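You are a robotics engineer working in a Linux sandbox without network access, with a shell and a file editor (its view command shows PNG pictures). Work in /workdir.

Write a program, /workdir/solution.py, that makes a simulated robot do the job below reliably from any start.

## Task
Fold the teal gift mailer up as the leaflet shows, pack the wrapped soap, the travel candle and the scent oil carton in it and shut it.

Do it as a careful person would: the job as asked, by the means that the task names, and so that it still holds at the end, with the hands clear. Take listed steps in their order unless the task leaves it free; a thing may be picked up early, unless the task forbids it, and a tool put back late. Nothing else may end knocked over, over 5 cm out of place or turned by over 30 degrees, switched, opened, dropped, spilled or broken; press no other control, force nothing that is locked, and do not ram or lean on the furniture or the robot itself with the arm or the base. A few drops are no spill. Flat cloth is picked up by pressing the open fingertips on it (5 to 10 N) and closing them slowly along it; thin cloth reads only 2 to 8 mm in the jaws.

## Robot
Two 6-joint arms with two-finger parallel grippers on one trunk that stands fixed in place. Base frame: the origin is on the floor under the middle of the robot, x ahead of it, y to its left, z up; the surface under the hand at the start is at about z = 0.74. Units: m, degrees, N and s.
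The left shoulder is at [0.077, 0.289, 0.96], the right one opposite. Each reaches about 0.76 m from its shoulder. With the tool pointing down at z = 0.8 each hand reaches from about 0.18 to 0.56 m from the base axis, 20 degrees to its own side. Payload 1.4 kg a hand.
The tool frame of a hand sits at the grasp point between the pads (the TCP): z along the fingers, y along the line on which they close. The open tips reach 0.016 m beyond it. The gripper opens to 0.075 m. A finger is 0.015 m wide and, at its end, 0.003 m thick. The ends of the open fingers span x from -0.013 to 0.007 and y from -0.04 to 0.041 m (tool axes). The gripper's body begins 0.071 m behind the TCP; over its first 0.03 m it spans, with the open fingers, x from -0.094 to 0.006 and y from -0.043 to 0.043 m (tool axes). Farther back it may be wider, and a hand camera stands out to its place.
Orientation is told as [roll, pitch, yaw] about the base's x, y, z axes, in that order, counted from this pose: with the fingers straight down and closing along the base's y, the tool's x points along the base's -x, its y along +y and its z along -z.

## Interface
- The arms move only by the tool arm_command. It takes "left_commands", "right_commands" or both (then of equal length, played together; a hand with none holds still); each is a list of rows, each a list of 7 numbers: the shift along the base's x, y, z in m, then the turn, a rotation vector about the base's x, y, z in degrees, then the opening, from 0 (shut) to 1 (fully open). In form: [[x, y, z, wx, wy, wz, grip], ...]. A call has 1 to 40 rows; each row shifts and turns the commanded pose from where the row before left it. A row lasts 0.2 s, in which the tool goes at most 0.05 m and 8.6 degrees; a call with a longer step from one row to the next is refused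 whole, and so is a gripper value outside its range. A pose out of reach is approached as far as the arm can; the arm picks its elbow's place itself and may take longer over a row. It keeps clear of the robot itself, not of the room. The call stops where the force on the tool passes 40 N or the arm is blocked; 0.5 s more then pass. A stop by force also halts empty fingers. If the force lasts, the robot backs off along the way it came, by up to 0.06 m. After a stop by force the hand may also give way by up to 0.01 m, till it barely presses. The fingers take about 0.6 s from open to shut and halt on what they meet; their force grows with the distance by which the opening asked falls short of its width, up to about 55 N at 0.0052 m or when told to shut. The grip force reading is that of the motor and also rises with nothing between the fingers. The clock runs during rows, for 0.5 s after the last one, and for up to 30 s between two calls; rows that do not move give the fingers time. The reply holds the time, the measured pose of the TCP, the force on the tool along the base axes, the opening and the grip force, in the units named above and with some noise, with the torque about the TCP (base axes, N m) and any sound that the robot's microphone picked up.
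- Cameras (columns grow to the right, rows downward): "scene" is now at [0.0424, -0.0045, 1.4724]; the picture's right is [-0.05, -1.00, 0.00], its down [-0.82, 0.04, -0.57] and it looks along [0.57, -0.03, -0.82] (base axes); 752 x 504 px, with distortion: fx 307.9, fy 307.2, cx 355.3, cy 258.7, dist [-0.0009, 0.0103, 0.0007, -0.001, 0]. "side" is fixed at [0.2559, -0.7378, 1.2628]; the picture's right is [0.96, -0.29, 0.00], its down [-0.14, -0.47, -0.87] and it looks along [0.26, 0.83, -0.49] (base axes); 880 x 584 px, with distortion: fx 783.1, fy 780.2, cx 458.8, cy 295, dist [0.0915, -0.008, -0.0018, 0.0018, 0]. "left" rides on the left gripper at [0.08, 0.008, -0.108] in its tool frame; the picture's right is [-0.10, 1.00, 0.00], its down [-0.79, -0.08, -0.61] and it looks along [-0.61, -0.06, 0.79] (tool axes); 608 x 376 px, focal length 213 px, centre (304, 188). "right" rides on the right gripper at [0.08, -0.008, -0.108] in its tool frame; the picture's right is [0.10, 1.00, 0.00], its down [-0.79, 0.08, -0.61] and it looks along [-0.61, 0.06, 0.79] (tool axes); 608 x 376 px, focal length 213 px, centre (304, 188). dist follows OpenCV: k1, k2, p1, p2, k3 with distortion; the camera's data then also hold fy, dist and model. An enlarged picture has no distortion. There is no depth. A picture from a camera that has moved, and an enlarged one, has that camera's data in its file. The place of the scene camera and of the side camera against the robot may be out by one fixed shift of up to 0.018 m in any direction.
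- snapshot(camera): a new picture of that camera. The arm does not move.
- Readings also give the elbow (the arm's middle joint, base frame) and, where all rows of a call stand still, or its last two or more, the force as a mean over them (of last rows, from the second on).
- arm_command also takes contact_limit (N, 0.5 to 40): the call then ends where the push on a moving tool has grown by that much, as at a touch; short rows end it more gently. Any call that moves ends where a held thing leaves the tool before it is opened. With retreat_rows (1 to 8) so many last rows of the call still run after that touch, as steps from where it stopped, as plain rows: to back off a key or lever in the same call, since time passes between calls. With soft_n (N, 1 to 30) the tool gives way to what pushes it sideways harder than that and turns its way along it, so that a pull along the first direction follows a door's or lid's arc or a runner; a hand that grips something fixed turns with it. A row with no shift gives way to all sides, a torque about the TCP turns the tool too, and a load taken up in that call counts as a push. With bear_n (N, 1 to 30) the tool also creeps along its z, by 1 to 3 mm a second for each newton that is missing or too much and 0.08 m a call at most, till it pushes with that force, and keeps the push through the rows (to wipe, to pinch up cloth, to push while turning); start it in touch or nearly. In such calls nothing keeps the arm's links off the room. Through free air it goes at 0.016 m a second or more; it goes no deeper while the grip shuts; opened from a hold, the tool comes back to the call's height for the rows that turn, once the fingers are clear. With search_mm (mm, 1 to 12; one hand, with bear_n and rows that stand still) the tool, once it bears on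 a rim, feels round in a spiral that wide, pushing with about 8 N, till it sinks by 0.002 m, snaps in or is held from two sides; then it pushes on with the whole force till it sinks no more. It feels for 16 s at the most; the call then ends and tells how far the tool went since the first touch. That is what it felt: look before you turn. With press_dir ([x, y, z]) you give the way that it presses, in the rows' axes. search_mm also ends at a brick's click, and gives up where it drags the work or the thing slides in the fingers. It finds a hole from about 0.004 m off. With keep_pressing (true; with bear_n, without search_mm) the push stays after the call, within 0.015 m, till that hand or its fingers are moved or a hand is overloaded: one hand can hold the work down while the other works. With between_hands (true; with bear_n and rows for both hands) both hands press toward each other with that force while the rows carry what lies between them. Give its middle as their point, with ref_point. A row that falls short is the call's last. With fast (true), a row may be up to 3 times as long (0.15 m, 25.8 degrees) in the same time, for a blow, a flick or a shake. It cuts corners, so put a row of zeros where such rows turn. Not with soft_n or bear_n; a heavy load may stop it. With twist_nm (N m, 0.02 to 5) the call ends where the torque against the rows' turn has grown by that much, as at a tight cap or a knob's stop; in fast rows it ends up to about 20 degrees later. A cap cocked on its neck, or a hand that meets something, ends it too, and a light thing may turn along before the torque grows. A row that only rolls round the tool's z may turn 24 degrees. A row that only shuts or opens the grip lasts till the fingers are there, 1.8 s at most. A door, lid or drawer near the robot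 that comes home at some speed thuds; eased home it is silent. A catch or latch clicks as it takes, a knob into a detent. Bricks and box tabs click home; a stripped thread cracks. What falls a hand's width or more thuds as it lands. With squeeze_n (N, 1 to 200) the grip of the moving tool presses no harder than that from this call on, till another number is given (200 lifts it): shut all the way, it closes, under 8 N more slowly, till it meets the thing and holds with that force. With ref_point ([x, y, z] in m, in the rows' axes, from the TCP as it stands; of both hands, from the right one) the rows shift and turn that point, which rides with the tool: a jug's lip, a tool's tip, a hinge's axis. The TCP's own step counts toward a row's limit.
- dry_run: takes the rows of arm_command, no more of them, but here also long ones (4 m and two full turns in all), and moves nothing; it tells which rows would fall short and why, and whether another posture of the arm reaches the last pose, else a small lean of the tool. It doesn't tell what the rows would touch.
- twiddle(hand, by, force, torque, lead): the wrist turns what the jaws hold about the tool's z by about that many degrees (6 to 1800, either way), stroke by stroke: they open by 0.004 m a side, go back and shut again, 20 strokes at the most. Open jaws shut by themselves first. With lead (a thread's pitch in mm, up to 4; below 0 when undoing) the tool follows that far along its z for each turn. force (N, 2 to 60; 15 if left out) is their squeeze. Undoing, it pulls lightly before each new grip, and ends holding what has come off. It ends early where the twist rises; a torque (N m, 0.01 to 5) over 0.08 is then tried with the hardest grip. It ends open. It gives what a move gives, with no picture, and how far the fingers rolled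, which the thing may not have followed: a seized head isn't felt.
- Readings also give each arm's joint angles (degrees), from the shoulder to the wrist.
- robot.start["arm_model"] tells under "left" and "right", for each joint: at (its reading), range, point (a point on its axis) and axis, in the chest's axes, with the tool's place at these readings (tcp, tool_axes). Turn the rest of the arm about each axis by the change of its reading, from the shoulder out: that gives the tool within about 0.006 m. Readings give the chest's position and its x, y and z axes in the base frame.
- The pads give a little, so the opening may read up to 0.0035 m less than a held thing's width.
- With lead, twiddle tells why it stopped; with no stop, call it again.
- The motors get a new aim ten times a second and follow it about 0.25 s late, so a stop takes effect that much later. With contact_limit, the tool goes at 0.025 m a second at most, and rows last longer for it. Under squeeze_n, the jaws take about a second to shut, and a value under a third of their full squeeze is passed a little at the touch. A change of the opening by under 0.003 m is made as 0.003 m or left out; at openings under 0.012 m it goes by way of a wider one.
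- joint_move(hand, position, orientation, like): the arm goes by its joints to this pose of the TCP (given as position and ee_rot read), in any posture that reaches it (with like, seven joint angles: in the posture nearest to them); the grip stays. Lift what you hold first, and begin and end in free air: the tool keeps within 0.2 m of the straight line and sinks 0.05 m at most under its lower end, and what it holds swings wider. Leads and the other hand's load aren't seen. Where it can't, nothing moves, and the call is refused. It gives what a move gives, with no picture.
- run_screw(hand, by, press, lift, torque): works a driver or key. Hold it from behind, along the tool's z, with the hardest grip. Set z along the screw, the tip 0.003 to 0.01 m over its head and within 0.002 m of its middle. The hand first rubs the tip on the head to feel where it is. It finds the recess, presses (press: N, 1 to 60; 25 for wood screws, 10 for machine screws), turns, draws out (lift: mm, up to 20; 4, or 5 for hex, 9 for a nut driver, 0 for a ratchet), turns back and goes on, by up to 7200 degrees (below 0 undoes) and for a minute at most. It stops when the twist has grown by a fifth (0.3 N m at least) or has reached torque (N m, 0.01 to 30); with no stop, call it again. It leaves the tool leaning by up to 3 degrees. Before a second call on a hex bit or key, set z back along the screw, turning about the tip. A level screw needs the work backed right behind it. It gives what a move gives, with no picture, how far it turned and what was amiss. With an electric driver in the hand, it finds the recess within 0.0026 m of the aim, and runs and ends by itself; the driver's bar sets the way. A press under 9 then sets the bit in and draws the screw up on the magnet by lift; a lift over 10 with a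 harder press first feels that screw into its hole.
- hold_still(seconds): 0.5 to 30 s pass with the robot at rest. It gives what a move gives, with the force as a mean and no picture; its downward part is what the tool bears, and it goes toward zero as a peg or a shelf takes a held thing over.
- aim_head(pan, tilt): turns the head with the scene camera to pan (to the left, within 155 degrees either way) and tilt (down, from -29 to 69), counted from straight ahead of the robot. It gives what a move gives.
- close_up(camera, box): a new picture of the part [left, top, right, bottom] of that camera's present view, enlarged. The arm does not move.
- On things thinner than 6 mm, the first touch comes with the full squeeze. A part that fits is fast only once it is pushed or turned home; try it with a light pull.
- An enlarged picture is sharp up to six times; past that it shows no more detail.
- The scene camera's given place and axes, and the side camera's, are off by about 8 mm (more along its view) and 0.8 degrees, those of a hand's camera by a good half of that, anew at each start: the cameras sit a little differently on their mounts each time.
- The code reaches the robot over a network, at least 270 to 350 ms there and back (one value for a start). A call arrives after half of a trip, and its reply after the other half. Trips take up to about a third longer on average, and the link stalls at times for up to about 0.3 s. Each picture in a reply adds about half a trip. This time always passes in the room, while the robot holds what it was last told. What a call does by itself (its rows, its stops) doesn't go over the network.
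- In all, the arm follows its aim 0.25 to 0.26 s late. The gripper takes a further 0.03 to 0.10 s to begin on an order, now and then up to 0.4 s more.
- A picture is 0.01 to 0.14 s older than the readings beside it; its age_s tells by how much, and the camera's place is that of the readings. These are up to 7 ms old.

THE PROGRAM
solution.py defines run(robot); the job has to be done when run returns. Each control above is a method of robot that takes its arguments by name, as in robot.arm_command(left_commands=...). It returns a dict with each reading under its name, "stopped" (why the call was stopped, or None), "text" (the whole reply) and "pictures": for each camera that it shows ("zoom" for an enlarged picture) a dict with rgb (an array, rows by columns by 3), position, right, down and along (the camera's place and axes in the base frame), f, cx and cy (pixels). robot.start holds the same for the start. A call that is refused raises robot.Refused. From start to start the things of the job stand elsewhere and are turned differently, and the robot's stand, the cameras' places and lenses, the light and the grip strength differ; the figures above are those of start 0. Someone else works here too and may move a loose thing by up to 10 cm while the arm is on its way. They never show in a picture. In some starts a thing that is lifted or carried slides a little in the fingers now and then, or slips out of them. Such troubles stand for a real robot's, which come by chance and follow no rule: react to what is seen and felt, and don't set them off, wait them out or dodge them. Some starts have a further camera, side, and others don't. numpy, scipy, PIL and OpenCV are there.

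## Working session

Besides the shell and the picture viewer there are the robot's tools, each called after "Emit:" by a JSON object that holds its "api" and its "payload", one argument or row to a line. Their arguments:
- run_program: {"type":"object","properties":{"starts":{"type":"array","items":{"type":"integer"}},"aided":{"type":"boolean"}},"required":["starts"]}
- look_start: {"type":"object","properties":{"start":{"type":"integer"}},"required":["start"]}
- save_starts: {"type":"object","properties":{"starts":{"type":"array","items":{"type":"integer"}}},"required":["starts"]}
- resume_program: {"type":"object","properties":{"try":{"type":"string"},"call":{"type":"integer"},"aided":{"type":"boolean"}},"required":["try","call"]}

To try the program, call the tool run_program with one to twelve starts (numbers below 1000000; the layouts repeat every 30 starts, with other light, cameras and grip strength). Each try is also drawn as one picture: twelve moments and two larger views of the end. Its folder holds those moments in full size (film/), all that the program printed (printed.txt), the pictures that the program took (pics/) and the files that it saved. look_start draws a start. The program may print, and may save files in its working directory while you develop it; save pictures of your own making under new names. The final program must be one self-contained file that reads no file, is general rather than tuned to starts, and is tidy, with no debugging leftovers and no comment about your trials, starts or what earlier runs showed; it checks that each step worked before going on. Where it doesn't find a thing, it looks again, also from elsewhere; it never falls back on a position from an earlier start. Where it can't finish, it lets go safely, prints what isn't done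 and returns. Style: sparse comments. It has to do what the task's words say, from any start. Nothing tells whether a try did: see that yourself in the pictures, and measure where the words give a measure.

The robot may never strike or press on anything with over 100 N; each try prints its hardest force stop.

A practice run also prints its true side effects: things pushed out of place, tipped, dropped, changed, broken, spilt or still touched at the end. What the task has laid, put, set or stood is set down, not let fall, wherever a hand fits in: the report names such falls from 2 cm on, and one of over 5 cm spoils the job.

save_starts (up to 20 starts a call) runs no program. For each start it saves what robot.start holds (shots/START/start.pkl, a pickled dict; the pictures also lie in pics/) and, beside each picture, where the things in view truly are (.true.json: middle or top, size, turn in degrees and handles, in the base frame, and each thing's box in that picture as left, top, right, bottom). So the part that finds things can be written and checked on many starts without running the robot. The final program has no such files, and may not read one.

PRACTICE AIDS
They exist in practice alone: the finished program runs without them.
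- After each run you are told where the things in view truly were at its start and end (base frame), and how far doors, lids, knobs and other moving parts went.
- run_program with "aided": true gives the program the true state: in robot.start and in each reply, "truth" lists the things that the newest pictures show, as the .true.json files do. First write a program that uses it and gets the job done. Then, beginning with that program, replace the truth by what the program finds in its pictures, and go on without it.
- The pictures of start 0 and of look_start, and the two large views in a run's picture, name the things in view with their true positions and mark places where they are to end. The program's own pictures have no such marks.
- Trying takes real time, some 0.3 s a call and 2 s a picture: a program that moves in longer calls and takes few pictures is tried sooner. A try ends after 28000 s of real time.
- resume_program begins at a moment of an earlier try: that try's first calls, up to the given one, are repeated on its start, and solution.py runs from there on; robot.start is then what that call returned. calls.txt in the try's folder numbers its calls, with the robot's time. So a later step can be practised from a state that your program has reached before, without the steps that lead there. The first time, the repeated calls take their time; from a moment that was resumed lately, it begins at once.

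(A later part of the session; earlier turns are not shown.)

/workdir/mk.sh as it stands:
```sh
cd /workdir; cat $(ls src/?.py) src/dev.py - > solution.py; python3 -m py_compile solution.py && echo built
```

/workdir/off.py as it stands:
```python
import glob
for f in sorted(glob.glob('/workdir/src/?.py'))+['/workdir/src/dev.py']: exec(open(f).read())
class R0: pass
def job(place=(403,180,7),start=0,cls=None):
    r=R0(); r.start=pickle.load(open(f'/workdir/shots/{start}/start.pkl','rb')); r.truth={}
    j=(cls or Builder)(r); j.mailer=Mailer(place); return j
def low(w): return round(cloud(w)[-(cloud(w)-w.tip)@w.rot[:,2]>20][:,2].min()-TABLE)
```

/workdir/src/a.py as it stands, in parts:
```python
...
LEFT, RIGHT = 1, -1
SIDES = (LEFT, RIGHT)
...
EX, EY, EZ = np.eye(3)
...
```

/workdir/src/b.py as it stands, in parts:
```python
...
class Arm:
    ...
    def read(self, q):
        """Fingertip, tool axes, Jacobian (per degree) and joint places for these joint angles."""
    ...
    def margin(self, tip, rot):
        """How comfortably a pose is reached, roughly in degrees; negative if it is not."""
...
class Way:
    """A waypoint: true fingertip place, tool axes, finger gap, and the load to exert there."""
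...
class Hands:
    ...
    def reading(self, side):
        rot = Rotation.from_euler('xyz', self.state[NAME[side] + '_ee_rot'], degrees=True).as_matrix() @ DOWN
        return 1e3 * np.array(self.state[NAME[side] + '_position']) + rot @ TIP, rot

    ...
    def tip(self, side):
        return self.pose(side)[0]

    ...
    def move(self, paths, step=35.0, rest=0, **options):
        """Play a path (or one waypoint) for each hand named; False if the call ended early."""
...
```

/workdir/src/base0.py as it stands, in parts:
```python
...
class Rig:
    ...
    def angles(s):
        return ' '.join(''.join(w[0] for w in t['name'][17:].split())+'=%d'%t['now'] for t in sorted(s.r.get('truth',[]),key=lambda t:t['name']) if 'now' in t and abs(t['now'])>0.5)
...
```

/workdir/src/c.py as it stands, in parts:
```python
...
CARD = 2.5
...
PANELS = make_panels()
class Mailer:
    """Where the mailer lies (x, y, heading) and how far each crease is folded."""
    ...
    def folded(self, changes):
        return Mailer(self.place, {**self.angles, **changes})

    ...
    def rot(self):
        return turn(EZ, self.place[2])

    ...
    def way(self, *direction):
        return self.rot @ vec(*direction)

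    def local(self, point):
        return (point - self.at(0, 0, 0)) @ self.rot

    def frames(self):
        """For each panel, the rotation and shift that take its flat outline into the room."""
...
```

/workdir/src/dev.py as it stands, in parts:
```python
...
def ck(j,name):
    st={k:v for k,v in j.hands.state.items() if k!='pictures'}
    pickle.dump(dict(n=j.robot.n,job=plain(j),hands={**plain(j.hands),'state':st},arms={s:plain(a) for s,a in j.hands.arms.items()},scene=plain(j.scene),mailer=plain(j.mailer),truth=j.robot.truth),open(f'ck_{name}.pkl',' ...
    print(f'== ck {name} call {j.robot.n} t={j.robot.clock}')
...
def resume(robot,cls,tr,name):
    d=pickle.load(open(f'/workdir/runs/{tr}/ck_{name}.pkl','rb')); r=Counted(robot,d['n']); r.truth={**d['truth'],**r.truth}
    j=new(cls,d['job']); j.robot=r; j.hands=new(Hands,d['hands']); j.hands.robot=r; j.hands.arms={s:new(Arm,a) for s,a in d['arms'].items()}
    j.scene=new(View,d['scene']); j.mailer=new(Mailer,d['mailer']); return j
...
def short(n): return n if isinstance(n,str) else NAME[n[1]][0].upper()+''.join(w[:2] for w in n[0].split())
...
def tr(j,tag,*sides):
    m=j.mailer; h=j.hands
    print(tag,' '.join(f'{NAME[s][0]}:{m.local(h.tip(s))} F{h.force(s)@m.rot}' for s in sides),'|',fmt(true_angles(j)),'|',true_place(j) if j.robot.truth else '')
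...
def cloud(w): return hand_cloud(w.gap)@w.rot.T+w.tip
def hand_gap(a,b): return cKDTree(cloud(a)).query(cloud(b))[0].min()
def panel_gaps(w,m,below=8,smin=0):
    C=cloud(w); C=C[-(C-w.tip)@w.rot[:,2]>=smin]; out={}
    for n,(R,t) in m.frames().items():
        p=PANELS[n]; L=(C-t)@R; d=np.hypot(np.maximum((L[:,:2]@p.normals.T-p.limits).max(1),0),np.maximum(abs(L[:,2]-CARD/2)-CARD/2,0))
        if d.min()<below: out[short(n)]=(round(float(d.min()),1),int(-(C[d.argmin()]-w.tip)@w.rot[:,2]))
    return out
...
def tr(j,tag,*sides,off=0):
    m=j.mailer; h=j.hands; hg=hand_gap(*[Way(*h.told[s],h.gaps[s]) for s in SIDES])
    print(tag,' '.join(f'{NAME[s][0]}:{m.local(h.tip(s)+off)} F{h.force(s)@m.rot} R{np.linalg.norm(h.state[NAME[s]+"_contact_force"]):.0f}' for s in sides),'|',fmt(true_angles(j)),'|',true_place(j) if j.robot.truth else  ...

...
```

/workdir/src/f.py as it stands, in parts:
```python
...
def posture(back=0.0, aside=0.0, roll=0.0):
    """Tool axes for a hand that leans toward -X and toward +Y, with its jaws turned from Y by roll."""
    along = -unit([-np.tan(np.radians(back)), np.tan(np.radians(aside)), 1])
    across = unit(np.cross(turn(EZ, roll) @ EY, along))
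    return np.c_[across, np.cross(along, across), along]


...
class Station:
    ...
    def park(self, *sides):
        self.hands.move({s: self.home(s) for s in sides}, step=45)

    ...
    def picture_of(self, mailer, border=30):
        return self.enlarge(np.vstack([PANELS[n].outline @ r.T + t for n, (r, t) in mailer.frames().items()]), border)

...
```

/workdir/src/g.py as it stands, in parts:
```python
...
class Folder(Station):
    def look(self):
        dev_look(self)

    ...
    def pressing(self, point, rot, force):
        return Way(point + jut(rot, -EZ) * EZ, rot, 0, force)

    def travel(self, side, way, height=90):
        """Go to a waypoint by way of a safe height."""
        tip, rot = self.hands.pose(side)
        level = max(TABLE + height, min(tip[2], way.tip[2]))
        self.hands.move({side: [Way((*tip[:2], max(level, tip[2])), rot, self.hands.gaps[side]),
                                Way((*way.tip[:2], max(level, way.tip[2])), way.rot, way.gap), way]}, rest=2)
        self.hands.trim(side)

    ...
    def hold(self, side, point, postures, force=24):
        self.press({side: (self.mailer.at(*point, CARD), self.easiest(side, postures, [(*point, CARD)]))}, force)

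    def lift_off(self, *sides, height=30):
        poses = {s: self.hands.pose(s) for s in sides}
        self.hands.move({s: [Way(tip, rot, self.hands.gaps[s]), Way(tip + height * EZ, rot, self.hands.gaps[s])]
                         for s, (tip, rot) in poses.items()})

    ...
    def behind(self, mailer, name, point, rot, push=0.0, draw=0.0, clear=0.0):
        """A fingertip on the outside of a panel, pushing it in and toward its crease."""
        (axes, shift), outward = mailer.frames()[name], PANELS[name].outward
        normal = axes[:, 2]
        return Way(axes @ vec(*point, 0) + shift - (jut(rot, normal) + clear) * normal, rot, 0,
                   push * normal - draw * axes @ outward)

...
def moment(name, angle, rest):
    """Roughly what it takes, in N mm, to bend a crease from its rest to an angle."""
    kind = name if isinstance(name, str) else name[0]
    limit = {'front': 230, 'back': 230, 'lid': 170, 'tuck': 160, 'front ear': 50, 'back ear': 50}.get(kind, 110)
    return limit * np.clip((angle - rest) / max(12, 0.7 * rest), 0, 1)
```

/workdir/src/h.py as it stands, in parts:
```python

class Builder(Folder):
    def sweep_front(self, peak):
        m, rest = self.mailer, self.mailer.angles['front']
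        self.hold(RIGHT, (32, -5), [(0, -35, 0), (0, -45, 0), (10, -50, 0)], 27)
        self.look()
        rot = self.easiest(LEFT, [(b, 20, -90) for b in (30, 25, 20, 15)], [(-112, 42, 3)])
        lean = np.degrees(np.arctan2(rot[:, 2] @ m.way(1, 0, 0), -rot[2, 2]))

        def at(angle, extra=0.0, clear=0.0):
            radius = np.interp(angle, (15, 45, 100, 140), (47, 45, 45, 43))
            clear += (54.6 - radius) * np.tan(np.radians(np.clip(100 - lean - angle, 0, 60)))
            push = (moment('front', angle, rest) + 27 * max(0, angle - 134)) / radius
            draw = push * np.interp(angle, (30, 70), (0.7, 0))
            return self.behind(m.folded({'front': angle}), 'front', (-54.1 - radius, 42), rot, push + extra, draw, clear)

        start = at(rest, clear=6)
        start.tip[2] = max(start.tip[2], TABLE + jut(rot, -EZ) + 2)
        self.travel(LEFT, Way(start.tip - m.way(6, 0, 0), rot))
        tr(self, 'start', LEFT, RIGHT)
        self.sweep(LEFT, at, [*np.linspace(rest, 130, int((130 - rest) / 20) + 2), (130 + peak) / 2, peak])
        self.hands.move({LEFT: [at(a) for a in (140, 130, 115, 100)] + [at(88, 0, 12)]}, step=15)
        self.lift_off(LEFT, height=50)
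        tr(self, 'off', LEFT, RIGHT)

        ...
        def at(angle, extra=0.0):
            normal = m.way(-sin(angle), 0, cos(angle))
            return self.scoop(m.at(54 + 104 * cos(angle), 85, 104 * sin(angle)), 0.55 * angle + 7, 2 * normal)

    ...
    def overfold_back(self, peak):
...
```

Emit:
{"api": "resume_program", "payload": {
  "try": "027_start0",
  "call": 57,
  "aided": true
}}

```text
start 0: the program ran to its end; ended at 214 s after 35 calls; force stops 0; side effects: none; picture: runs/034_start0/film.png
truly, at the start (base frame, m): teal gift mailer middle [0.413, 0.13, 0.741], turned -81.0 degrees; wrapped soap middle [0.474, -0.154, 0.759], turned 101.0 degrees; teal gift mailer inside top [0.417, 0.131, 0.743], turned -81.0 degrees; travel candle middle [0.385, -0.163, 0.761], turned 98.0 degrees; scent oil carton middle [0.302, -0.182, 0.761], turned 93.0 degrees; teal gift mailer front wall middle [0.332, 0.117, 0.741], turned to 0.0 degrees (shut 90.0, open 0.0); teal gift mailer left front ear middle [0.316, 0.23, 0.741], turned to -0.0 degrees (shut 90.0, open 0.0); teal gift mailer right front ear middle [0.351, 0.005, 0.741], turned to -0.0 degrees (shut 90.0, open 0.0); teal gift mailer left outer wall middle [0.394, 0.249, 0.741], turned to -0.0 degrees (shut 90.0, open 0.0); teal gift mailer right outer wall middle [0.431, 0.01, 0.741], turned to -0.0 degrees (shut 90.0, open 0.0); teal gift mailer left wall top middle [0.389, 0.28, 0.741], turned to 0.0 degrees (shut 90.0, open 0.0); gift goods board middle [0.385, -0.167, 0.744], turned 98.0 degrees; teal gift mailer back wall middle [0.493, 0.143, 0.741], turned to -0.0 degrees (shut 90.0, open 0.0); teal gift mailer right wall top middle [0.436, -0.02, 0.741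], turned to 0.0 degrees (shut 90.0, open 0.0); teal gift mailer left inner wall middle [0.385, 0.31, 0.741], turned to 0.0 degrees (shut 90.0, open 0.0); teal gift mailer left back ear middle [0.474, 0.254, 0.741], turned to 0.0 degrees (shut 90.0, open 0.0)
truly, at the end (base frame, m): teal gift mailer middle [0.396, 0.167, 0.741], turned -82.0 degrees; wrapped soap middle [0.474, -0.154, 0.759], turned 101.0 degrees; teal gift mailer inside top [0.4, 0.168, 0.743], turned -82.0 degrees; travel candle middle [0.385, -0.163, 0.761], turned 98.0 degrees; scent oil carton middle [0.302, -0.182, 0.761], turned 93.0 degrees; teal gift mailer left inner wall middle [0.372, 0.348, 0.742], turned to -0.0 degrees (shut 90.0, open 0.0); teal gift mailer left front ear middle [0.303, 0.269, 0.749], turned to 0.0 degrees (shut 90.0, open 0.0); teal gift mailer left wall top middle [0.376, 0.318, 0.742], turned to 0.1 degrees (shut 90.0, open 0.0); teal gift mailer left lid wing middle [0.44, 0.275, 0.85], turned to 12.5 degrees (shut 90.0, open 0.0); teal gift mailer left outer wall middle [0.38, 0.287, 0.742], turned to 0.0 degrees (shut 90.0, open 0.0); teal gift mailer left back ear middle [0.441, 0.287, 0.767], turned to -10.7 degrees (shut 90.0, open 0.0); teal gift mailer tuck flap middle [0.462, 0.176, 0.925], turned to 0.0 degrees (shut 90.0, open 0.0); teal gift mailer front wall middle [0.317, 0.157, 0.75], turned to 17.1 degrees (shut 90.0, open 0.0); teal gift mailer lid middle [0.458, 0.175, 0.849], turned to 1.3 degrees (shut 90.0, open 0.0); gift goods board middle [0.385, -0.167, 0.744], turned 98.0 degrees; teal gift mailer back wall middle [0.452, 0.175, 0.769], turned to 85.2 degrees (shut 90.0, open 0.0)
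truly, parts that move: teal gift mailer front wall turns from 90 (shut) to 0 (open) degrees: 0 at the start, 0 to 22.3 on the way, 17.1 at the end; teal gift mailer left front ear turns from 90 (shut) to 0 (open) degrees: -0 at the start, -0 to -0 on the way, 0 at the end; teal gift mailer right front ear turns from 90 (shut) to 0 (open) degrees: -0 at the start, -0 to 3.6 on the way, 1.2 at the end; teal gift mailer left outer wall turns from 90 (shut) to 0 (open) degrees: -0 at the start, -0.5 to 0.7 on the way, 0 at the end; teal gift mailer right outer wall turns from 90 (shut) to 0 (open) degrees: -0 at the start, -0 to 5.1 on the way, -0 at the end; teal gift mailer left wall top turns from 90 (shut) to 0 (open) degrees: 0 at the start, 0 to 0.1 on the way, 0.1 at the end; teal gift mailer back wall turns from 90 (shut) to 0 (open) degrees: -0 at the start, -0 to 148.1 on the way, 85.2 at the end; teal gift mailer right wall top turns from 90 (shut) to 0 (open) degrees: 0 at the start, -0.1 to 1.2 on the way, 1.2 at the end
4.4] F[  1.    0.1 -17.8] R17 | front=17 back=66 lid=4 Lou=1 Lwi=26 Rou=1 | [398. 168.   7.] 
a90 l:[ 27.3  67.5 114.9] F[-2.   0.   2.2] R7 r:[-24.5 -23.3  13. ] F[  0.6  -0.3 -17.1] R17 | front=17 back=92 lid=4 Lou=1 Lwi=20 Rou=1 | [397. 168.   8.] 
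look 73 [406.  187.9   8.3] 0.7 194 | front=17 back=40 lid=4 Lou=1 Lwi=12 Rou=1 | [10.  20.9  0.3]
== ck raised call 73 t=171.0
   posture -1 (0, -40, 0) 53.8
look 76 [406.2 188.1   8.3] 0.8 258 | front=17 back=40 lid=4 Lou=1 Lwi=12 | [10.2 21.1  0.3]
behind l:[149.8  79.1  40.9] F[ 0.6 -1.4 -0.1] R4 r:[ -14.7 -121.7    6. ] F[  0.2   0.6 -23.3] R22 | front=17 back=37 Lou=1 Lwi=14 Rfrea=3 Rbaea=1 Rou=4 | [397. 167.   8.] 
  a69 extra 0.0 lag [ 7.   0.9 10.3] l:[93.7 75.1 86.5] F[-1.7  0.4  1.5] R3 | front=17 back=71 lid=1 Lwi=28 Rfrea=4 Rbaea=-4 Rou=5 Rto=1 | [397. 167.   7.] 
  a97 extra 0.0 lag [ 1.8 -1.4  6.1] l:[ 47.5  77.4 101.4] F[-2.7  0.2  0.5] R4 | front=17 back=100 lid=3 Lwi=12 Rfrea=1 Rbaea=-1 Rou=2 Rto=1 | [397. 167.   7.] 
  a126 extra 0.0 lag [4.4 1.8 5.9] l:[-6.7 74.2 85.3] F[-1.5  2.2  0.8] R3 | front=17 back=100 lid=4 Lwi=12 Rfrea=1 Rbaea=-1 Rto=1 | [397. 167.   7.] 
slid 0.25 l:[-0.9 70.8 75.9] F[-1.3  1.  -0.3] R4 | front=17 back=100 lid=4 Lwi=12 Rfrea=1 Rbaea=-1 Rto=1 | [397. 167.   7.] 
slid 0.5 l:[ 3.2 67.  64. ] F[-1.   0.6 -1. ] R2 | front=17 back=134 lid=4 Lwi=12 Rfrea=1 Rbaea=-1 Rto=1 | [397. 167.   7.] 
slid 0.75 l:[12.1 64.3 52.2] F[-1.4 -0.2 -2.6] R4 | front=17 back=136 lid=5 Lbaea=-1 Lwi=12 Rfrea=1 Rbaea=-2 Rto=1 | [397. 167.   7.] 
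slid 1 l:[19.1 60.  41.7] F[-2.7 -0.2 -4.3] R5 | front=17 back=138 lid=4 Lbaea=-4 Lwi=12 Rfrea=1 Rbaea=-4 Rto=1 | [397. 167.   7.] 
  a134 extra 0.0 lag [ 7.2  2.9 -0.8] l:[21.5 59.1 37.3] F[-3.2  0.4 -4.7] R7 | front=17 back=140 lid=2 Lbaea=-7 Lwi=12 Rfrea=1 Rbaea=-7 Rto=1 | [397. 167.   7.] 
  a143 extra 0.0 lag [ 3.   2.8 -2.1] l:[20.  59.2 33.5] F[ -6.4   0.1 -10. ] R11 | front=17 back=144 lid=2 Lbaea=-17 Lwi=12 Rfrea=1 Rbaea=-17 Rto=1 | [397. 167.   7.] 
  a152 extra 0.5 lag [ 1.3  3.1 -4.4] l:[16.9 58.9 29.7] F[ -7.9  -0.2 -16.5] R18 | front=17 back=148 lid=2 Lbaea=-25 Lwi=12 Rfrea=1 Rbaea=-25 Rto=1 | [397. 167.   8.] 
off l:[ 86.9 182.  100.6] F[-0.1  0.1  0.4] R4 r:[ -15.1 -121.5    5.7] F[  0.3   0.6 -23.3] R22 | front=17 back=148 lid=2 Lbaea=-11 Lwi=12 Rfrea=1 Rbaea=-11 Rto=1 | [396. 167.   8.] 
look 92 [406.  188.1   8.3] 0.7 251 | front=17 back=85 lid=1 Lbaea=-11 Lwi=12 Rfrea=1 Rbaea=-11 Rto=1 | [10.  21.1  0.3]
== ck back call 92 t=213.1
```

```bash
cd /workdir
cat > /tmp/c1.py <<'E'
from off import *
j=job()
base={'back':85,('back ear',1):-11,('back ear',-1):-11,('wing',1):12}
PL=((406,188,8),(430,250,7),(400,310,7),(400,90,7))
def mg(side,pt,rot): return [round(j.hands.arms[side].margin(Mailer(p).at(*pt),Mailer(p).rot@rot)) for p in PL]
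m=Mailer(PL[0]).folded(base)
for pt in ((25,-20),(25,-50),(10,-60),(-5,-122)):
  for po in ((20,-40,90),(28,-40,90),(25,-45,60),(20,-50,45),(0,-40,0),(10,-45,0)):
    w=j.pressing(m.at(*pt,CARD),m.rot@posture(*po),0*EZ)
    g={}
    for a in (17,60,90,120,150): g.update(panel_gaps(w,m.folded({'front':a}),7,10))
    push=[j.behind(m.folded({'front':a}),'front',(-98,42),m.rot@posture(15,20,-90)) for a in (90,150)]
    print(pt,po,mg(RIGHT,(*pt,6),posture(*po)),low(w),g,[round(hand_gap(w,p)) for p in push])
print([panel_gaps(p,m.folded({'front':a}),15,10) for p,a in zip(push,(90,150))])
E
PYTHONPATH=. python3 /tmp/c1.py
```

```text
Traceback (most recent call last):
  File "/tmp/c1.py", line 1, in <module>
    from off import *
  File "/workdir/off.py", line 2, in <module>
    for f in sorted(glob.glob('/workdir/src/?.py'))+['/workdir/src/dev.py']: exec(open(f).read())
                                                                             ~~~~^^^^^^^^^^^^^^^^
  File "<string>", line 6, in <module>
ModuleNotFoundError: No module named 'cv2'
```

```bash
cd /workdir && python3 - < /tmp/c1.py
```

```text
(25, -20) (20, -40, 90) [47, 9, -4, 67] 15 {'base': (6.5, 12), 'front': (5.6, 50)} [3, 2]
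(25, -20) (28, -40, 90) [53, 22, -1, 60] 11 {'base': (5.8, 12), 'front': (1.1, 45)} [2, 2]
(25, -20) (25, -45, 60) [51, 20, -3, 64] 2 {'base': (6.2, 12), 'lid': (0.0, 81), 'Rin': (0.0, 120), 'Rfrea': (3.8, 120), 'front': (3.1, 45)} [19, 2]
(25, -20) (20, -50, 45) [49, 17, -12, 55] -8 {'base': (4.8, 11), 'lid': (0.0, 59), 'Rin': (2.1, 140), 'Rwi': (0.0, 81), 'Rfrea': (4.7, 120), 'front': (6.2, 45)} [48, 11]
(25, -20) (0, -40, 0) [-1, -8, -11, 43] 15 {'base': (6.7, 11), 'back': (0.0, 30), 'lid': (0.0, 55), 'Rbaea': (0.0, 79), 'Rwi': (0.0, 115)} [62, 46]
(25, -20) (10, -45, 0) [31, -2, -6, 52] 13 {'base': (5.3, 11), 'back': (0.0, 34), 'lid': (0.0, 54), 'Rbaea': (0.1, 75), 'Rwi': (0.0, 97)} [76, 47]
(25, -50) (20, -40, 90) [54, 25, -1, 65] 15 {'base': (6.5, 12), 'Rfrea': (6.8, 50), 'front': (5.6, 50)} [20, 4]
(25, -50) (28, -40, 90) [61, 34, 14, 61] 11 {'base': (5.8, 12), 'Rfrea': (1.4, 74), 'front': (1.1, 45)} [19, 5]
(25, -50) (25, -45, 60) [58, 32, 15, 62] 2 {'base': (6.2, 12), 'lid': (0.0, 81), 'Rin': (0.0, 120), 'Rwi': (1.5, 98), 'front': (3.1, 45), 'Rfrea': (5.5, 70)} [37, 14]
(25, -50) (20, -50, 45) [55, 29, 13, 52] -8 {'base': (4.8, 11), 'lid': (0.0, 59), 'Rin': (4.3, 120), 'Rwi': (0.0, 75), 'front': (6.2, 45)} [62, 31]
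(25, -50) (0, -40, 0) [15, -6, -8, 47] 15 {'base': (6.7, 11), 'back': (0.0, 30), 'lid': (0.0, 54), 'Rbaea': (0.0, 44), 'Rwi': (0.0, 98)} [90, 66]
(25, -50) (10, -45, 0) [38, -4, -3, 51] 13 {'base': (5.3, 11), 'back': (0.0, 35), 'lid': (0.0, 54), 'Rbaea': (0.0, 55), 'Rwi': (0.0, 75)} [95, 70]
(10, -60) (20, -40, 90) [61, 36, 18, 63] 15 {'base': (6.5, 12), 'Rfrea': (1.3, 40), 'front': (0.3, 35)} [27, 10]
(10, -60) (28, -40, 90) [60, 43, 27, 54] 11 {'base': (5.8, 12), 'front': (0.0, 30), 'Rfrea': (2.6, 40)} [22, 4]
(10, -60) (25, -45, 60) [65, 41, 27, 61] 2 {'base': (6.2, 12), 'Rfrea': (2.5, 40), 'front': (0.0, 34)} [37, 21]
(10, -60) (20, -50, 45) [58, 39, 27, 52] -8 {'base': (4.8, 11), 'lid': (4.2, 70), 'Rin': (4.3, 120), 'Rwi': (0.0, 81), 'front': (0.0, 35), 'Rfrea': (3.3, 39)} [57, 39]
(10, -60) (0, -40, 0) [28, -3, -5, 51] 15 {'base': (6.7, 11), 'back': (1.0, 54), 'lid': (0.0, 59), 'Rbaea': (0.0, 55), 'Rwi': (0.0, 59)} [95, 70]
(10, -60) (10, -45, 0) [47, 17, -3, 50] 13 {'base': (5.3, 11), 'back': (4.6, 49), 'lid': (2.2, 55), 'Rbaea': (0.0, 55), 'Rwi': (0.0, 60), 'front': (3.0, 35), 'Rfrea': (5.1, 40)} [95, 76]
(-5, -122) (20, -40, 90) [66, 57, 48, 52] 15 {'Rou': (6.5, 12), 'Rfrea': (0.0, 11)} [75, 69]
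(-5, -122) (28, -40, 90) [56, 64, 54, 46] 11 {'Rou': (5.8, 12), 'Rfrea': (0.0, 12)} [72, 65]
(-5, -122) (25, -45, 60) [63, 61, 53, 51] 2 {'Rou': (6.2, 12), 'Rfrea': (0.9, 20)} [85, 82]
(-5, -122) (20, -50, 45) [54, 58, 52, 48] -8 {'Rou': (4.8, 11), 'Rfrea': (1.7, 24)} [105, 99]
(-5, -122) (0, -40, 0) [46, 21, 13, 49] 15 {'Rou': (6.7, 11), 'Rfrea': (2.6, 17)} [138, 125]
(-5, -122) (10, -45, 0) [52, 42, 37, 47] 13 {'Rou': (5.3, 11), 'Rfrea': (0.5, 21)} [143, 131]
[{'front': (0.0, 12)}, {'front': (9.0, 12)}]
```

```bash
cd /workdir && cat > /tmp/c1.py <<'E'
from off import *
j=job()
base={'back':42,('wing',1):12}
PL=((406,188,8),(430,250,7),(400,310,7),(400,90,7))
def mg(side,pt,rot): return [round(j.hands.arms[side].margin(Mailer(p).at(*pt),Mailer(p).rot@rot)) for p in PL]
m=Mailer(PL[0]).folded(base)
for pt in ((20,-20),(20,-45)):
  for po in ((10,-45,0),(18,-45,0),(25,-45,0),(25,-45,15),(25,-45,30),(30,-48,25)):
    w=j.pressing(m.at(*pt,CARD),m.rot@posture(*po),0*EZ)
    g={}
    for a in (17,40,60,90,120,150): g.update(panel_gaps(w,m.folded({'front':a}),7,15))
    push=[j.behind(m.folded({'front':a}),'front',(-98,42),m.rot@posture(15,20,-90)) for a in (17,90,150)]
    print(pt,po,mg(RIGHT,(*pt,6),posture(*po)),low(w),g,[round(hand_gap(w,p)) for p in push])
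E
python3 - < /tmp/c1.py
```

```text
(20, -20) (10, -45, 0) [33, -12, -5, 52] 13 {'lid': (4.5, 69), 'Rwi': (0.6, 80)} [69, 73, 46]
(20, -20) (18, -45, 0) [43, 7, -3, 56] 13 {'Rfrea': (6.7, 120)} [72, 67, 45]
(20, -20) (25, -45, 0) [51, 21, -14, 52] 12 {'base': (6.3, 15), 'Rfrea': (0.3, 120), 'front': (5.5, 59)} [66, 63, 41]
(20, -20) (25, -45, 15) [50, 20, 0, 59] 10 {'base': (6.6, 15), 'Rfrea': (0.9, 120), 'front': (3.3, 35)} [66, 59, 31]
(20, -20) (25, -45, 30) [51, 20, -1, 63] 3 {'Rfrea': (5.4, 120), 'front': (2.0, 35)} [64, 46, 14]
(20, -20) (30, -48, 25) [57, 29, 8, 63] -7 {'base': (6.2, 15), 'Rfrea': (1.1, 120), 'front': (1.2, 35)} [64, 48, 17]
(20, -45) (10, -45, 0) [39, -1, -3, 51] 13 {'Rwi': (3.7, 69)} [93, 90, 65]
(20, -45) (18, -45, 0) [49, 20, -3, 55] 13 {} [89, 84, 63]
(20, -45) (25, -45, 0) [56, 30, 14, 53] 12 {'base': (6.3, 15), 'front': (5.6, 40)} [83, 82, 60]
(20, -45) (25, -45, 15) [56, 30, 12, 60] 10 {'base': (6.6, 15), 'front': (3.3, 34)} [83, 77, 49]
(20, -45) (25, -45, 30) [57, 30, 12, 61] 3 {'front': (2.0, 35)} [80, 62, 30]
(20, -45) (30, -48, 25) [62, 38, 23, 61] -7 {'base': (6.2, 15), 'front': (1.2, 35)} [81, 65, 34]
```

```bash
cd /workdir && cat >> off.py <<'E'
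PL=((406,188,8),(430,240,5),(400,280,5),(400,90,5))
def depth(w,m,name,sign=1):
    R,t=m.frames()[name]; p=PANELS[name]; L=(cloud(w)-t)@R; ins=(L[:,:2]@p.normals.T-p.limits).max(1)<0
    z=L[ins,2] if sign>0 else CARD-L[ins,2]
    z=z[z<40]
    return round(float(z.max())) if len(z) else -99
def review(j,side,fn,angles,state,name,places=PL,below=6):
    """fn(m,angle)->(mailer, Way)"""
    for a in angles:
        mg=[]
        for p in places:
            j.mailer=Mailer(p).folded(state); mm,w=fn(j.mailer,a); mg.append(round(j.hands.arms[side].margin(w.tip,w.rot)))
        g=panel_gaps(w,mm,below,12); g.pop(short(name),None)
        print(f'   {a}: {mg} low {low(w)} in {depth(w,mm,name)}',g)
E
cat > /tmp/c1.py <<'E'
from off import *
j=job()
st={'front':86,'back':85,('wing',1):12,('front ear',1):-26,('front ear',-1):-26,('back ear',1):-15,('back ear',-1):-15}
def ear(kind,side,table):
    name=(kind,side); sx=-1 if kind[0]=='f' else 1
    def fn(m,a):
        b,s,r=(np.interp(a,[t[0] for t in table],[t[k] for t in table]) for k in (1,2,3))
        mm=m.folded({name:a}); return mm,j.behind(mm,name,(sx*(54.1+17),side*(89.8+36)),m.rot@posture(b,side*s,side*r))
    print(kind,side,table); review(j,side,fn,(-40,0,45,90,125,160),st,name)
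ear('front ear',1,[(-40,15,25,-70),(90,10,30,-30),(160,5,25,0)])
ear('front ear',-1,[(-40,25,35,0),(90,15,38,0),(160,8,38,0)])
ear('front ear',-1,[(-40,20,35,-70),(90,15,38,-30),(160,8,38,0)])
ear('back ear',1,[(-40,5,45,0),(45,10,45,0),(90,20,40,-30),(160,32,20,-90)])
ear('back ear',-1,[(-40,5,45,0),(45,10,45,0),(90,20,40,-30),(160,32,30,-90)])
E
python3 - < /tmp/c1.py
```

```text
front ear 1 [(-40, 15, 25, -70), (90, 10, 30, -30), (160, 5, 25, 0)]
   -40: [16, 35, 20, 20] low 30 in 7 {}
   0: [20, 39, 24, 24] low 32 in 10 {}
   45: [27, 45, 30, 30] low 33 in 7 {}
   90: [31, 48, 33, 33] low 33 in 2 {'Lwi': (0.0, 81)}
   125: [27, 43, 28, 28] low 34 in 2 {'Lwi': (0.0, 69)}
   160: [24, 39, 24, 24] low 35 in 2 {'Lwi': (0.3, 80)}
front ear -1 [(-40, 25, 35, 0), (90, 15, 38, 0), (160, 8, 38, 0)]
   -40: [7, 14, -1, -1] low 26 in 21 {}
   0: [21, 27, 12, 12] low 27 in 10 {}
   45: [37, 44, 29, 29] low 30 in 3 {}
   90: [45, 48, 37, 37] low 31 in 1 {}
   125: [45, 41, 37, 37] low 31 in 2 {'Rwi': (3.8, 81)}
   160: [40, 37, 33, 33] low 31 in 2 {}
front ear -1 [(-40, 20, 35, -70), (90, 15, 38, -30), (160, 8, 38, 0)]
   -40: [35, 42, 29, 25] low 27 in 8 {}
   0: [51, 58, 45, 41] low 28 in 8 {}
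   45: [62, 60, 52, 52] low 29 in 3 {}
   90: [60, 47, 44, 51] low 30 in 1 {'Rwi': (3.5, 80)}
   125: [50, 39, 35, 42] low 30 in 2 {'Rwi': (0.0, 81)}
   160: [40, 37, 33, 33] low 31 in 2 {}
back ear 1 [(-40, 5, 45, 0), (45, 10, 45, 0), (90, 20, 40, -30), (160, 32, 20, -90)]
   -40: [39, 16, 13, 43] low 25 in 20 {}
   0: [43, 22, 18, 43] low 27 in 6 {}
   45: [43, 33, 27, 43] low 29 in 2 {}
   90: [46, 46, 46, 45] low 30 in 1 {'Lwi': (0.0, 49)}
   125: [38, 49, 46, 39] low 32 in 1 {'lid': (0.2, 81)}
   160: [33, 40, 34, 40] low 31 in 1 {}
back ear -1 [(-40, 5, 45, 0), (45, 10, 45, 0), (90, 20, 40, -30), (160, 32, 30, -90)]
   -40: [2, -4, -3, 40] low 25 in 20 {}
   0: [28, 6, 12, 46] low 27 in 6 {}
   45: [46, 31, 33, 48] low 29 in 2 {}
   90: [58, 41, 38, 61] low 30 in 1 {'Rwi': (0.0, 60)}
   125: [58, 37, 31, 64] low 31 in 0 {'lid': (0.0, 81), 'Rwi': (2.8, 80)}
   160: [54, 28, 17, 58] low 28 in 1 {}
```

```bash
cd /workdir && cat >> off.py <<'E'
def search(j,sides,fn,angles,state,backs,asides,rolls,places=PL,top=4,ignore=()):
    """fn(m,side,angle,rot)->(mailer,name,Way)"""
    for a in angles:
        res=[]
        for b in backs:
            for s in asides:
                for r in rolls:
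                    side=sides[0]; m=Mailer(places[0]).folded(state); mm,name,w=fn(m,side,a,m.rot@posture(b,side*s,side*r))
                    g=panel_gaps(w,mm,20,14); [g.pop(short(n),None) for n in (name,*ignore)]
                    cl=min([v[0] for v in g.values()]+[20,low(w)]); d=depth(w,mm,name)
                    if cl<1 or d>14: continue
                    mg=99
                    for side in sides:
                        for p in places:
                            if mg<0: break
                            m=Mailer(p).folded(state); w=fn(m,side,a,m.rot@posture(b,side*s,side*r))[2]; mg=min(mg,j.hands.arms[side].margin(w.tip,w.rot))
                    res.append((round(min(mg/1.5,cl,16-d)),(b,s,r),round(mg),round(cl),d))
        res.sort(key=lambda t:-t[0]); print(a,res[:top])
E
cat > /tmp/c1.py <<'E'
from off import *
j=job()
st={'front':86,'back':85,('wing',1):12,('front ear',1):-26,('front ear',-1):-26,('back ear',1):-15,('back ear',-1):-15}
for kind,sx in (('front ear',-1),('back ear',1)):
    def fn(m,side,a,rot):
        name=(kind,side); mm=m.folded({name:a}); return mm,name,j.behind(mm,name,(sx*(54.1+17),side*(89.8+36)),rot)
    print(kind)
    search(j,(1,-1),fn,(-30,10,50,90,125,160),st,(5,15,25,35),(20,30,40,50),(-90,-60,-30,0,25),places=PL[:3],top=6)
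E
time python3 - < /tmp/c1.py
```

```text
front ear
-30 [(8, (15, 20, -60), 12, 15, 7), (8, (15, 30, -60), 13, 20, 8), (6, (15, 20, -90), 9, 18, 6), (6, (15, 40, -60), 17, 20, 10), (6, (25, 20, -90), 9, 20, 3), (6, (25, 40, -60), 9, 20, 7)]
10 [(11, (25, 40, -60), 19, 20, 5), (10, (25, 30, -60), 15, 19, 5), (8, (15, 30, -60), 24, 20, 8), (8, (15, 40, -60), 19, 20, 8), (8, (25, 20, -90), 12, 14, 1), (8, (25, 20, -60), 12, 13, 7)]
50 [(15, (5, 30, 25), 31, 20, 1), (15, (5, 40, 25), 31, 20, 1), (15, (15, 50, 25), 23, 16, 1), (15, (25, 40, -60), 27, 20, 1), (14, (5, 50, -30), 25, 18, 2), (14, (5, 50, 0), 21, 20, 2)]
90 [(15, (15, 40, -60), 29, 20, 1), (14, (5, 40, 25), 37, 18, 2), (14, (15, 40, 25), 27, 20, 2), (14, (15, 50, 25), 29, 16, 2), (14, (25, 40, -60), 31, 19, 2), (13, (25, 40, -30), 24, 13, 1)]
125 [(15, (5, 40, -60), 30, 16, 1), (14, (15, 50, 25), 29, 14, 2), (13, (25, 50, 25), 20, 15, 2), (10, (15, 40, -60), 33, 10, 1), (10, (25, 40, 25), 17, 10, 2), (10, (25, 50, 0), 16, 10, 2)]
160 [(3, (5, 50, 25), 29, 3, 2), (3, (15, 20, 0), 9, 3, 6), (2, (5, 30, -30), 5, 2, 3), (2, (15, 30, 0), 15, 2, 5), (2, (15, 40, 0), 15, 2, 3), (2, (15, 50, 0), 16, 2, 2)]
back ear
-30 [(-1, (5, 30, -30), -2, 2, 14), (-3, (5, 40, 0), -5, 12, 14)]
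10 [(12, (15, 50, 25), 21, 14, 4), (11, (15, 40, 25), 31, 19, 5), (11, (15, 50, 0), 22, 19, 5), (11, (25, 50, 25), 35, 20, 5), (9, (5, 50, -30), 13, 17, 4), (9, (15, 40, 0), 25, 17, 7)]
50 [(14, (5, 40, 25), 26, 16, 2), (14, (15, 40, 25), 39, 20, 2), (14, (15, 50, 0), 28, 20, 2), (14, (15, 50, 25), 26, 16, 2), (14, (25, 40, 25), 42, 20, 2), (14, (25, 50, 0), 36, 20, 2)]
90 [(14, (15, 50, 25), 33, 17, 2), (14, (25, 50, 25), 36, 20, 2), (14, (35, 50, 25), 31, 20, 2), (13, (35, 40, -90), 22, 20, 3), (13, (35, 40, 25), 30, 13, 2), (12, (35, 40, -60), 30, 12, 2)]
125 [(15, (25, 30, -90), 25, 19, 1), (14, (25, 40, -90), 20, 15, 1), (11, (35, 20, -60), 16, 12, 2), (11, (35, 30, -60), 29, 11, 0), (11, (35, 40, -90), 27, 11, 1), (10, (35, 40, -60), 31, 10, 0)]
160 [(14, (35, 30, -90), 21, 16, 1), (12, (35, 40, -90), 31, 12, 1), (4, (25, 30, -90), 6, 4, 1), (0, (35, 20, -90), 0, 17, 1), (-1, (25, 20, -90), -1, 11, 1)]
real	0m17.667s
user	0m17.405s
sys	0m0.074s
```

```bash
cd /workdir
python3 - <<'E'
s=open('src/h.py').read()
s=s.replace("self.hold(RIGHT, (32, -5), [(0, -35, 0), (0, -45, 0), (10, -50, 0)], 27)","self.hold(RIGHT, (20, -35), [(10, -45, 0), (18, -45, 0), (25, -45, 0)], 22)")
s+='''
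    def fold_ear(self, kind, side, peak=162):
        m, name = self.mailer, (kind, side)
        rest, (angles, *leans) = m.angles[name], np.array(EAR_POSTURES[kind]).T

        def at(angle, extra=0.0, clear=0.0):
            back, aside, roll = (np.interp(angle, angles, lean) for lean in leans)
            point = (71 * np.sign(PANELS[name].outline[0, 0]), 126 * side)
            return self.behind(m.folded({name: angle}), name, point, m.rot @ posture(back, side * aside, side * roll),
                               moment(name, angle, rest) / 36 + extra, 0, clear)

        start = at(rest, clear=12)
        self.travel(side, Way(start.tip + m.way(0, 35 * side, 45), start.rot), height=70)
        self.hands.move({side: start}, step=20)
        for a in np.linspace(rest, peak, 8)[1:]:
            self.hands.move({side: [at(a - 13), at(a)]}, step=15)
            self.picture_of(m)
            tr(self, f'ear {a:.0f} lag {m.local(at(a).tip) - m.local(self.hands.tip(side))}', side)
        rest = 999
        ways = [at(a, clear=c) for a, c in ((140, 0), (115, 2), (95, 6), (82, 10))]
        self.hands.move({side: ways + [Way(ways[-1].tip + m.way(0, 55 * side, 55), ways[-1].rot)]}, step=20)

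    def fold_ears(self, side):
        self.hold(-side, (0, -125 * side), [(b, -a * side, 90 * side) for b, a in ((15, 25), (20, 40))], 20)
        self.look()
        for kind in EAR_POSTURES:
            self.fold_ear(kind, side)
        self.lift_off(-side)
'''
s=s.replace("class Builder(Folder):","""# How the hand stands (lean back, lean aside, roll) at each angle of an ear.
EAR_POSTURES = {'front ear': [(-30, 15, 35, -60), (30, 22, 40, -60), (90, 15, 40, -60), (150, 3, 40, -60)],
                'back ear': [(-20, 12, 45, 0), (50, 20, 45, 0), (90, 35, 42, -50), (125, 32, 35, -90)]}


class Builder(Folder):""")
open('src/h.py','w').write(s)
E
sh mk.sh <<'E'
def run(robot):
    j=resume(robot,Builder,'034_start0','raised'); h=j.hands; m=j.mailer
    j.park(LEFT); j.sweep_front(154); j.lift_off(RIGHT); j.look()
    j.overfold_back(152)
    j.lift_off(RIGHT); j.park(*SIDES); j.look(); ck(j,'walls')
    j.fold_ears(LEFT); j.park(*SIDES); j.look(); ck(j,'earsL')
    j.fold_ears(RIGHT); j.park(*SIDES); j.look(); ck(j,'ears')
E
```

```text
built
```

Emit:
{"api": "resume_program", "payload": {
  "try": "034_start0",
  "call": 73,
  "aided": true
}}

```text
start 0: the program ran to its end; ended at 373 s after 116 calls; force stops 0; side effects: none; picture: runs/035_start0/film.png
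truly, at the start (base frame, m): teal gift mailer middle [0.413, 0.13, 0.741], turned -81.0 degrees; wrapped soap middle [0.474, -0.154, 0.759], turned 101.0 degrees; teal gift mailer inside top [0.417, 0.131, 0.743], turned -81.0 degrees; travel candle middle [0.385, -0.163, 0.761], turned 98.0 degrees; scent oil carton middle [0.302, -0.182, 0.761], turned 93.0 degrees; teal gift mailer front wall middle [0.332, 0.117, 0.741], turned to 0.0 degrees (shut 90.0, open 0.0); teal gift mailer left front ear middle [0.316, 0.23, 0.741], turned to -0.0 degrees (shut 90.0, open 0.0); teal gift mailer right front ear middle [0.351, 0.005, 0.741], turned to -0.0 degrees (shut 90.0, open 0.0); teal gift mailer left outer wall middle [0.394, 0.249, 0.741], turned to -0.0 degrees (shut 90.0, open 0.0); teal gift mailer right outer wall middle [0.431, 0.01, 0.741], turned to -0.0 degrees (shut 90.0, open 0.0); teal gift mailer left wall top middle [0.389, 0.28, 0.741], turned to 0.0 degrees (shut 90.0, open 0.0); gift goods board middle [0.385, -0.167, 0.744], turned 98.0 degrees; teal gift mailer back wall middle [0.493, 0.143, 0.741], turned to -0.0 degrees (shut 90.0, open 0.0); teal gift mailer right wall top middle [0.436, -0.02, 0.741], turned to 0.0 degrees (shut 90.0, open 0.0); teal gift mailer left inner wall middle [0.385, 0.31, 0.741], turned to 0.0 degrees (shut 90.0, open 0.0); teal gift mailer left back ear middle [0.474, 0.254, 0.741], turned to 0.0 degrees (shut 90.0, open 0.0)
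truly, at the end (base frame, m): teal gift mailer middle [0.4, 0.167, 0.742], turned -84.0 degrees; wrapped soap middle [0.474, -0.154, 0.759], turned 101.0 degrees; teal gift mailer inside top [0.404, 0.167, 0.743], turned -84.0 degrees; travel candle middle [0.385, -0.163, 0.761], turned 98.0 degrees; scent oil carton middle [0.302, -0.182, 0.761], turned 93.0 degrees; teal gift mailer left inner wall middle [0.381, 0.348, 0.742], turned to 0.7 degrees (shut 90.0, open 0.0); teal gift mailer left wall top middle [0.384, 0.318, 0.742], turned to 0.9 degrees (shut 90.0, open 0.0); teal gift mailer left front ear middle [0.353, 0.252, 0.773], turned to 90.8 degrees (shut 90.0, open 0.0); teal gift mailer left outer wall middle [0.387, 0.287, 0.741], turned to -0.0 degrees (shut 90.0, open 0.0); teal gift mailer left lid wing middle [0.462, 0.265, 0.85], turned to 62.8 degrees (shut 90.0, open 0.0); teal gift mailer left back ear middle [0.43, 0.262, 0.774], turned to 87.3 degrees (shut 90.0, open 0.0); teal gift mailer front wall middle [0.339, 0.16, 0.768], turned to 74.5 degrees (shut 90.0, open 0.0); gift goods board middle [0.385, -0.167, 0.744], turned 98.0 degrees; teal gift mailer lid middle [0.489, 0.176, 0.843], turned to -1.1 degrees (shut 90.0, open 0.0); teal gift mailer tuck flap middle [0.514, 0.179, 0.915], turned to -0.0 degrees (shut 90.0, open 0.0); teal gift mailer back wall middle [0.463, 0.174, 0.768], turned to 71.7 degrees (shut 90.0, open 0.0)
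truly, parts that move: teal gift mailer front wall turns from 90 (shut) to 0 (open) degrees: 0 at the start, 0 to 148.3 on the way, 74.5 at the end; teal gift mailer left front ear turns from 90 (shut) to 0 (open) degrees: -0 at the start, -31 to 170.5 on the way, 90.8 at the end; teal gift mailer right front ear turns from 90 (shut) to 0 (open) degrees: -0 at the start, -31 to 165.6 on the way, 88.1 at the end; teal gift mailer left outer wall turns from 90 (shut) to 0 (open) degrees: -0 at the start, -3.8 to 14 on the way, -0 at the end; teal gift mailer right outer wall turns from 90 (shut) to 0 (open) degrees: -0 at the start, -1.6 to 4.8 on the way, -0 at the end; teal gift mailer left wall top turns from 90 (shut) to 0 (open) degrees: 0 at the start, 0 to 0.9 on the way, 0.9 at the end; teal gift mailer back wall turns from 90 (shut) to 0 (open) degrees: -0 at the start, -0 to 148.1 on the way, 71.7 at the end; teal gift mailer right wall top turns from 90 (shut) to 0 (open) degrees: 0 at the start, -0.1 to 1.5 on the way, 1.1 at the end
ont=80 back=73 lid=1 Lfrea=91 Lbaea=88 Lto=1 Lin=1 Lwi=64 Rfrea=26 Rbaea=-11 Rto=1 | [401. 167.   6.] 
ear 60 lag [ 4.5 -0.6  0.4] r:[ -33.4 -112.1   22.3] F[ 0.9  0.8 -0.1] R5 | front=80 back=73 lid=1 Lfrea=91 Lbaea=88 Lto=1 Lin=1 Lwi=64 Rfrea=54 Rbaea=-11 Rto=1 | [401. 167.   6.] 
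ear 85 lag [ 0.1 -0.8 -1.2] r:[-21.9 -96.9  25.1] F[-0.1  1.  -0. ] R3 | front=82 back=73 lid=1 Lfrea=91 Lbaea=88 Lto=1 Lin=1 Lwi=64 Rfrea=85 Rbaea=-11 Rto=1 | [401. 167.   6.] 
ear 111 lag [ 1.1 -1.9 -1.2] r:[-23.3 -78.6  25. ] F[-0.4  0.9 -0.1] R4 | front=79 back=73 lid=1 Lfrea=91 Lbaea=88 Lto=1 Lin=1 Lwi=64 Rfrea=114 Rbaea=-11 Rto=1 | [401. 167.   6.] 
ear 136 lag [ 2.2 -0.7 -1.3] r:[-32.8 -64.6  23.7] F[-0.7  1.  -0.8] R2 | front=78 back=73 lid=1 Lfrea=91 Lbaea=88 Lto=1 Lin=1 Lwi=64 Rfrea=139 Rbaea=-11 Rto=1 | [401. 167.   6.] 
ear 162 lag [ 1.8  0.5 -0. ] r:[-44.2 -57.   20.4] F[-1.2  0.4 -0.5] R5 | front=75 back=73 lid=1 Lfrea=91 Lbaea=88 Lto=1 Lin=1 Lwi=64 Rfrea=166 Rbaea=-11 Rto=1 | [401. 167.   6.] 
ear 14 lag [ 5.4 -1.9  4.2] r:[  52.9 -124.9   13.5] F[-0.9 -0.5  0.5] R3 | front=75 back=73 lid=1 Lfrea=91 Lbaea=88 Lou=1 Lto=1 Lin=1 Lwi=64 Rfrea=88 Rbaea=23 Rto=1 | [401. 167.   6.] 
ear 38 lag [ 0.1 -0.9  1.2] r:[  42.3 -121.3   21.3] F[-1.   0.6  0.2] R4 | front=75 back=73 lid=1 Lfrea=91 Lbaea=88 Lou=2 Lto=1 Lin=1 Lwi=64 Rfrea=88 Rbaea=37 Rto=1 | [401. 167.   6.] 
ear 63 lag [-4.2  3.6  0.1] r:[  33.4 -112.    26.4] F[-0.4  2.3 -1.1] R3 | front=75 back=73 lid=1 Lfrea=91 Lbaea=88 Lou=3 Lto=1 Lin=1 Lwi=64 Rfrea=88 Rbaea=52 Rto=1 | [401. 167.   6.] 
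ear 88 lag [-34.5   2.  -33.3] r:[ 59.1 -97.2  61.2] F[ 1.5  5.2 -6.9] R7 | front=75 back=73 lid=1 Lfrea=91 Lbaea=87 Lou=14 Lto=1 Lin=1 Lwi=64 Rfrea=88 Rbaea=37 Rou=-2 Rto=1 Rwi=18 | [400. 170.   6.] 
ear 113 lag [-1.8  1.2 -0.7] r:[ 27.1 -81.3  28.3] F[-0.   1.3 -0.1] R6 | front=75 back=73 lid=1 Lfrea=91 Lbaea=87 Lto=1 Lin=1 Lwi=64 Rfrea=88 Rbaea=113 Rou=-1 Rto=1 Rwi=4 | [400. 167.   6.] 
ear 137 lag [-2.2  0.2 -2.4] r:[ 35.3 -65.8  27.7] F[ 0.2  0.2 -0.2] R3 | front=75 back=74 lid=1 Lfrea=91 Lbaea=87 Lto=1 Lin=1 Lwi=64 Rfrea=88 Rbaea=140 Rto=1 Rwi=4 | [400. 167.   6.] 
ear 162 lag [-2.4  1.2 -2.9] r:[ 48.9 -57.2  24.1] F[ 0.6  0.1 -0.6] R3 | front=75 back=72 lid=1 Lfrea=91 Lbaea=87 Lto=1 Lin=1 Lwi=64 Rfrea=88 Rbaea=164 Rto=1 Rwi=4 | [400. 167.   6.] 
look 189 [409.7 187.5   6.9] 0.6 202 | front=74 back=72 lid=-1 Lfrea=91 Lbaea=87 Lto=1 Lin=1 Lwi=63 Rfrea=88 Rbaea=87 Rto=1 Rwi=4 | [ 9.7 20.5  0.9]
== ck ears call 189 t=372.5
```

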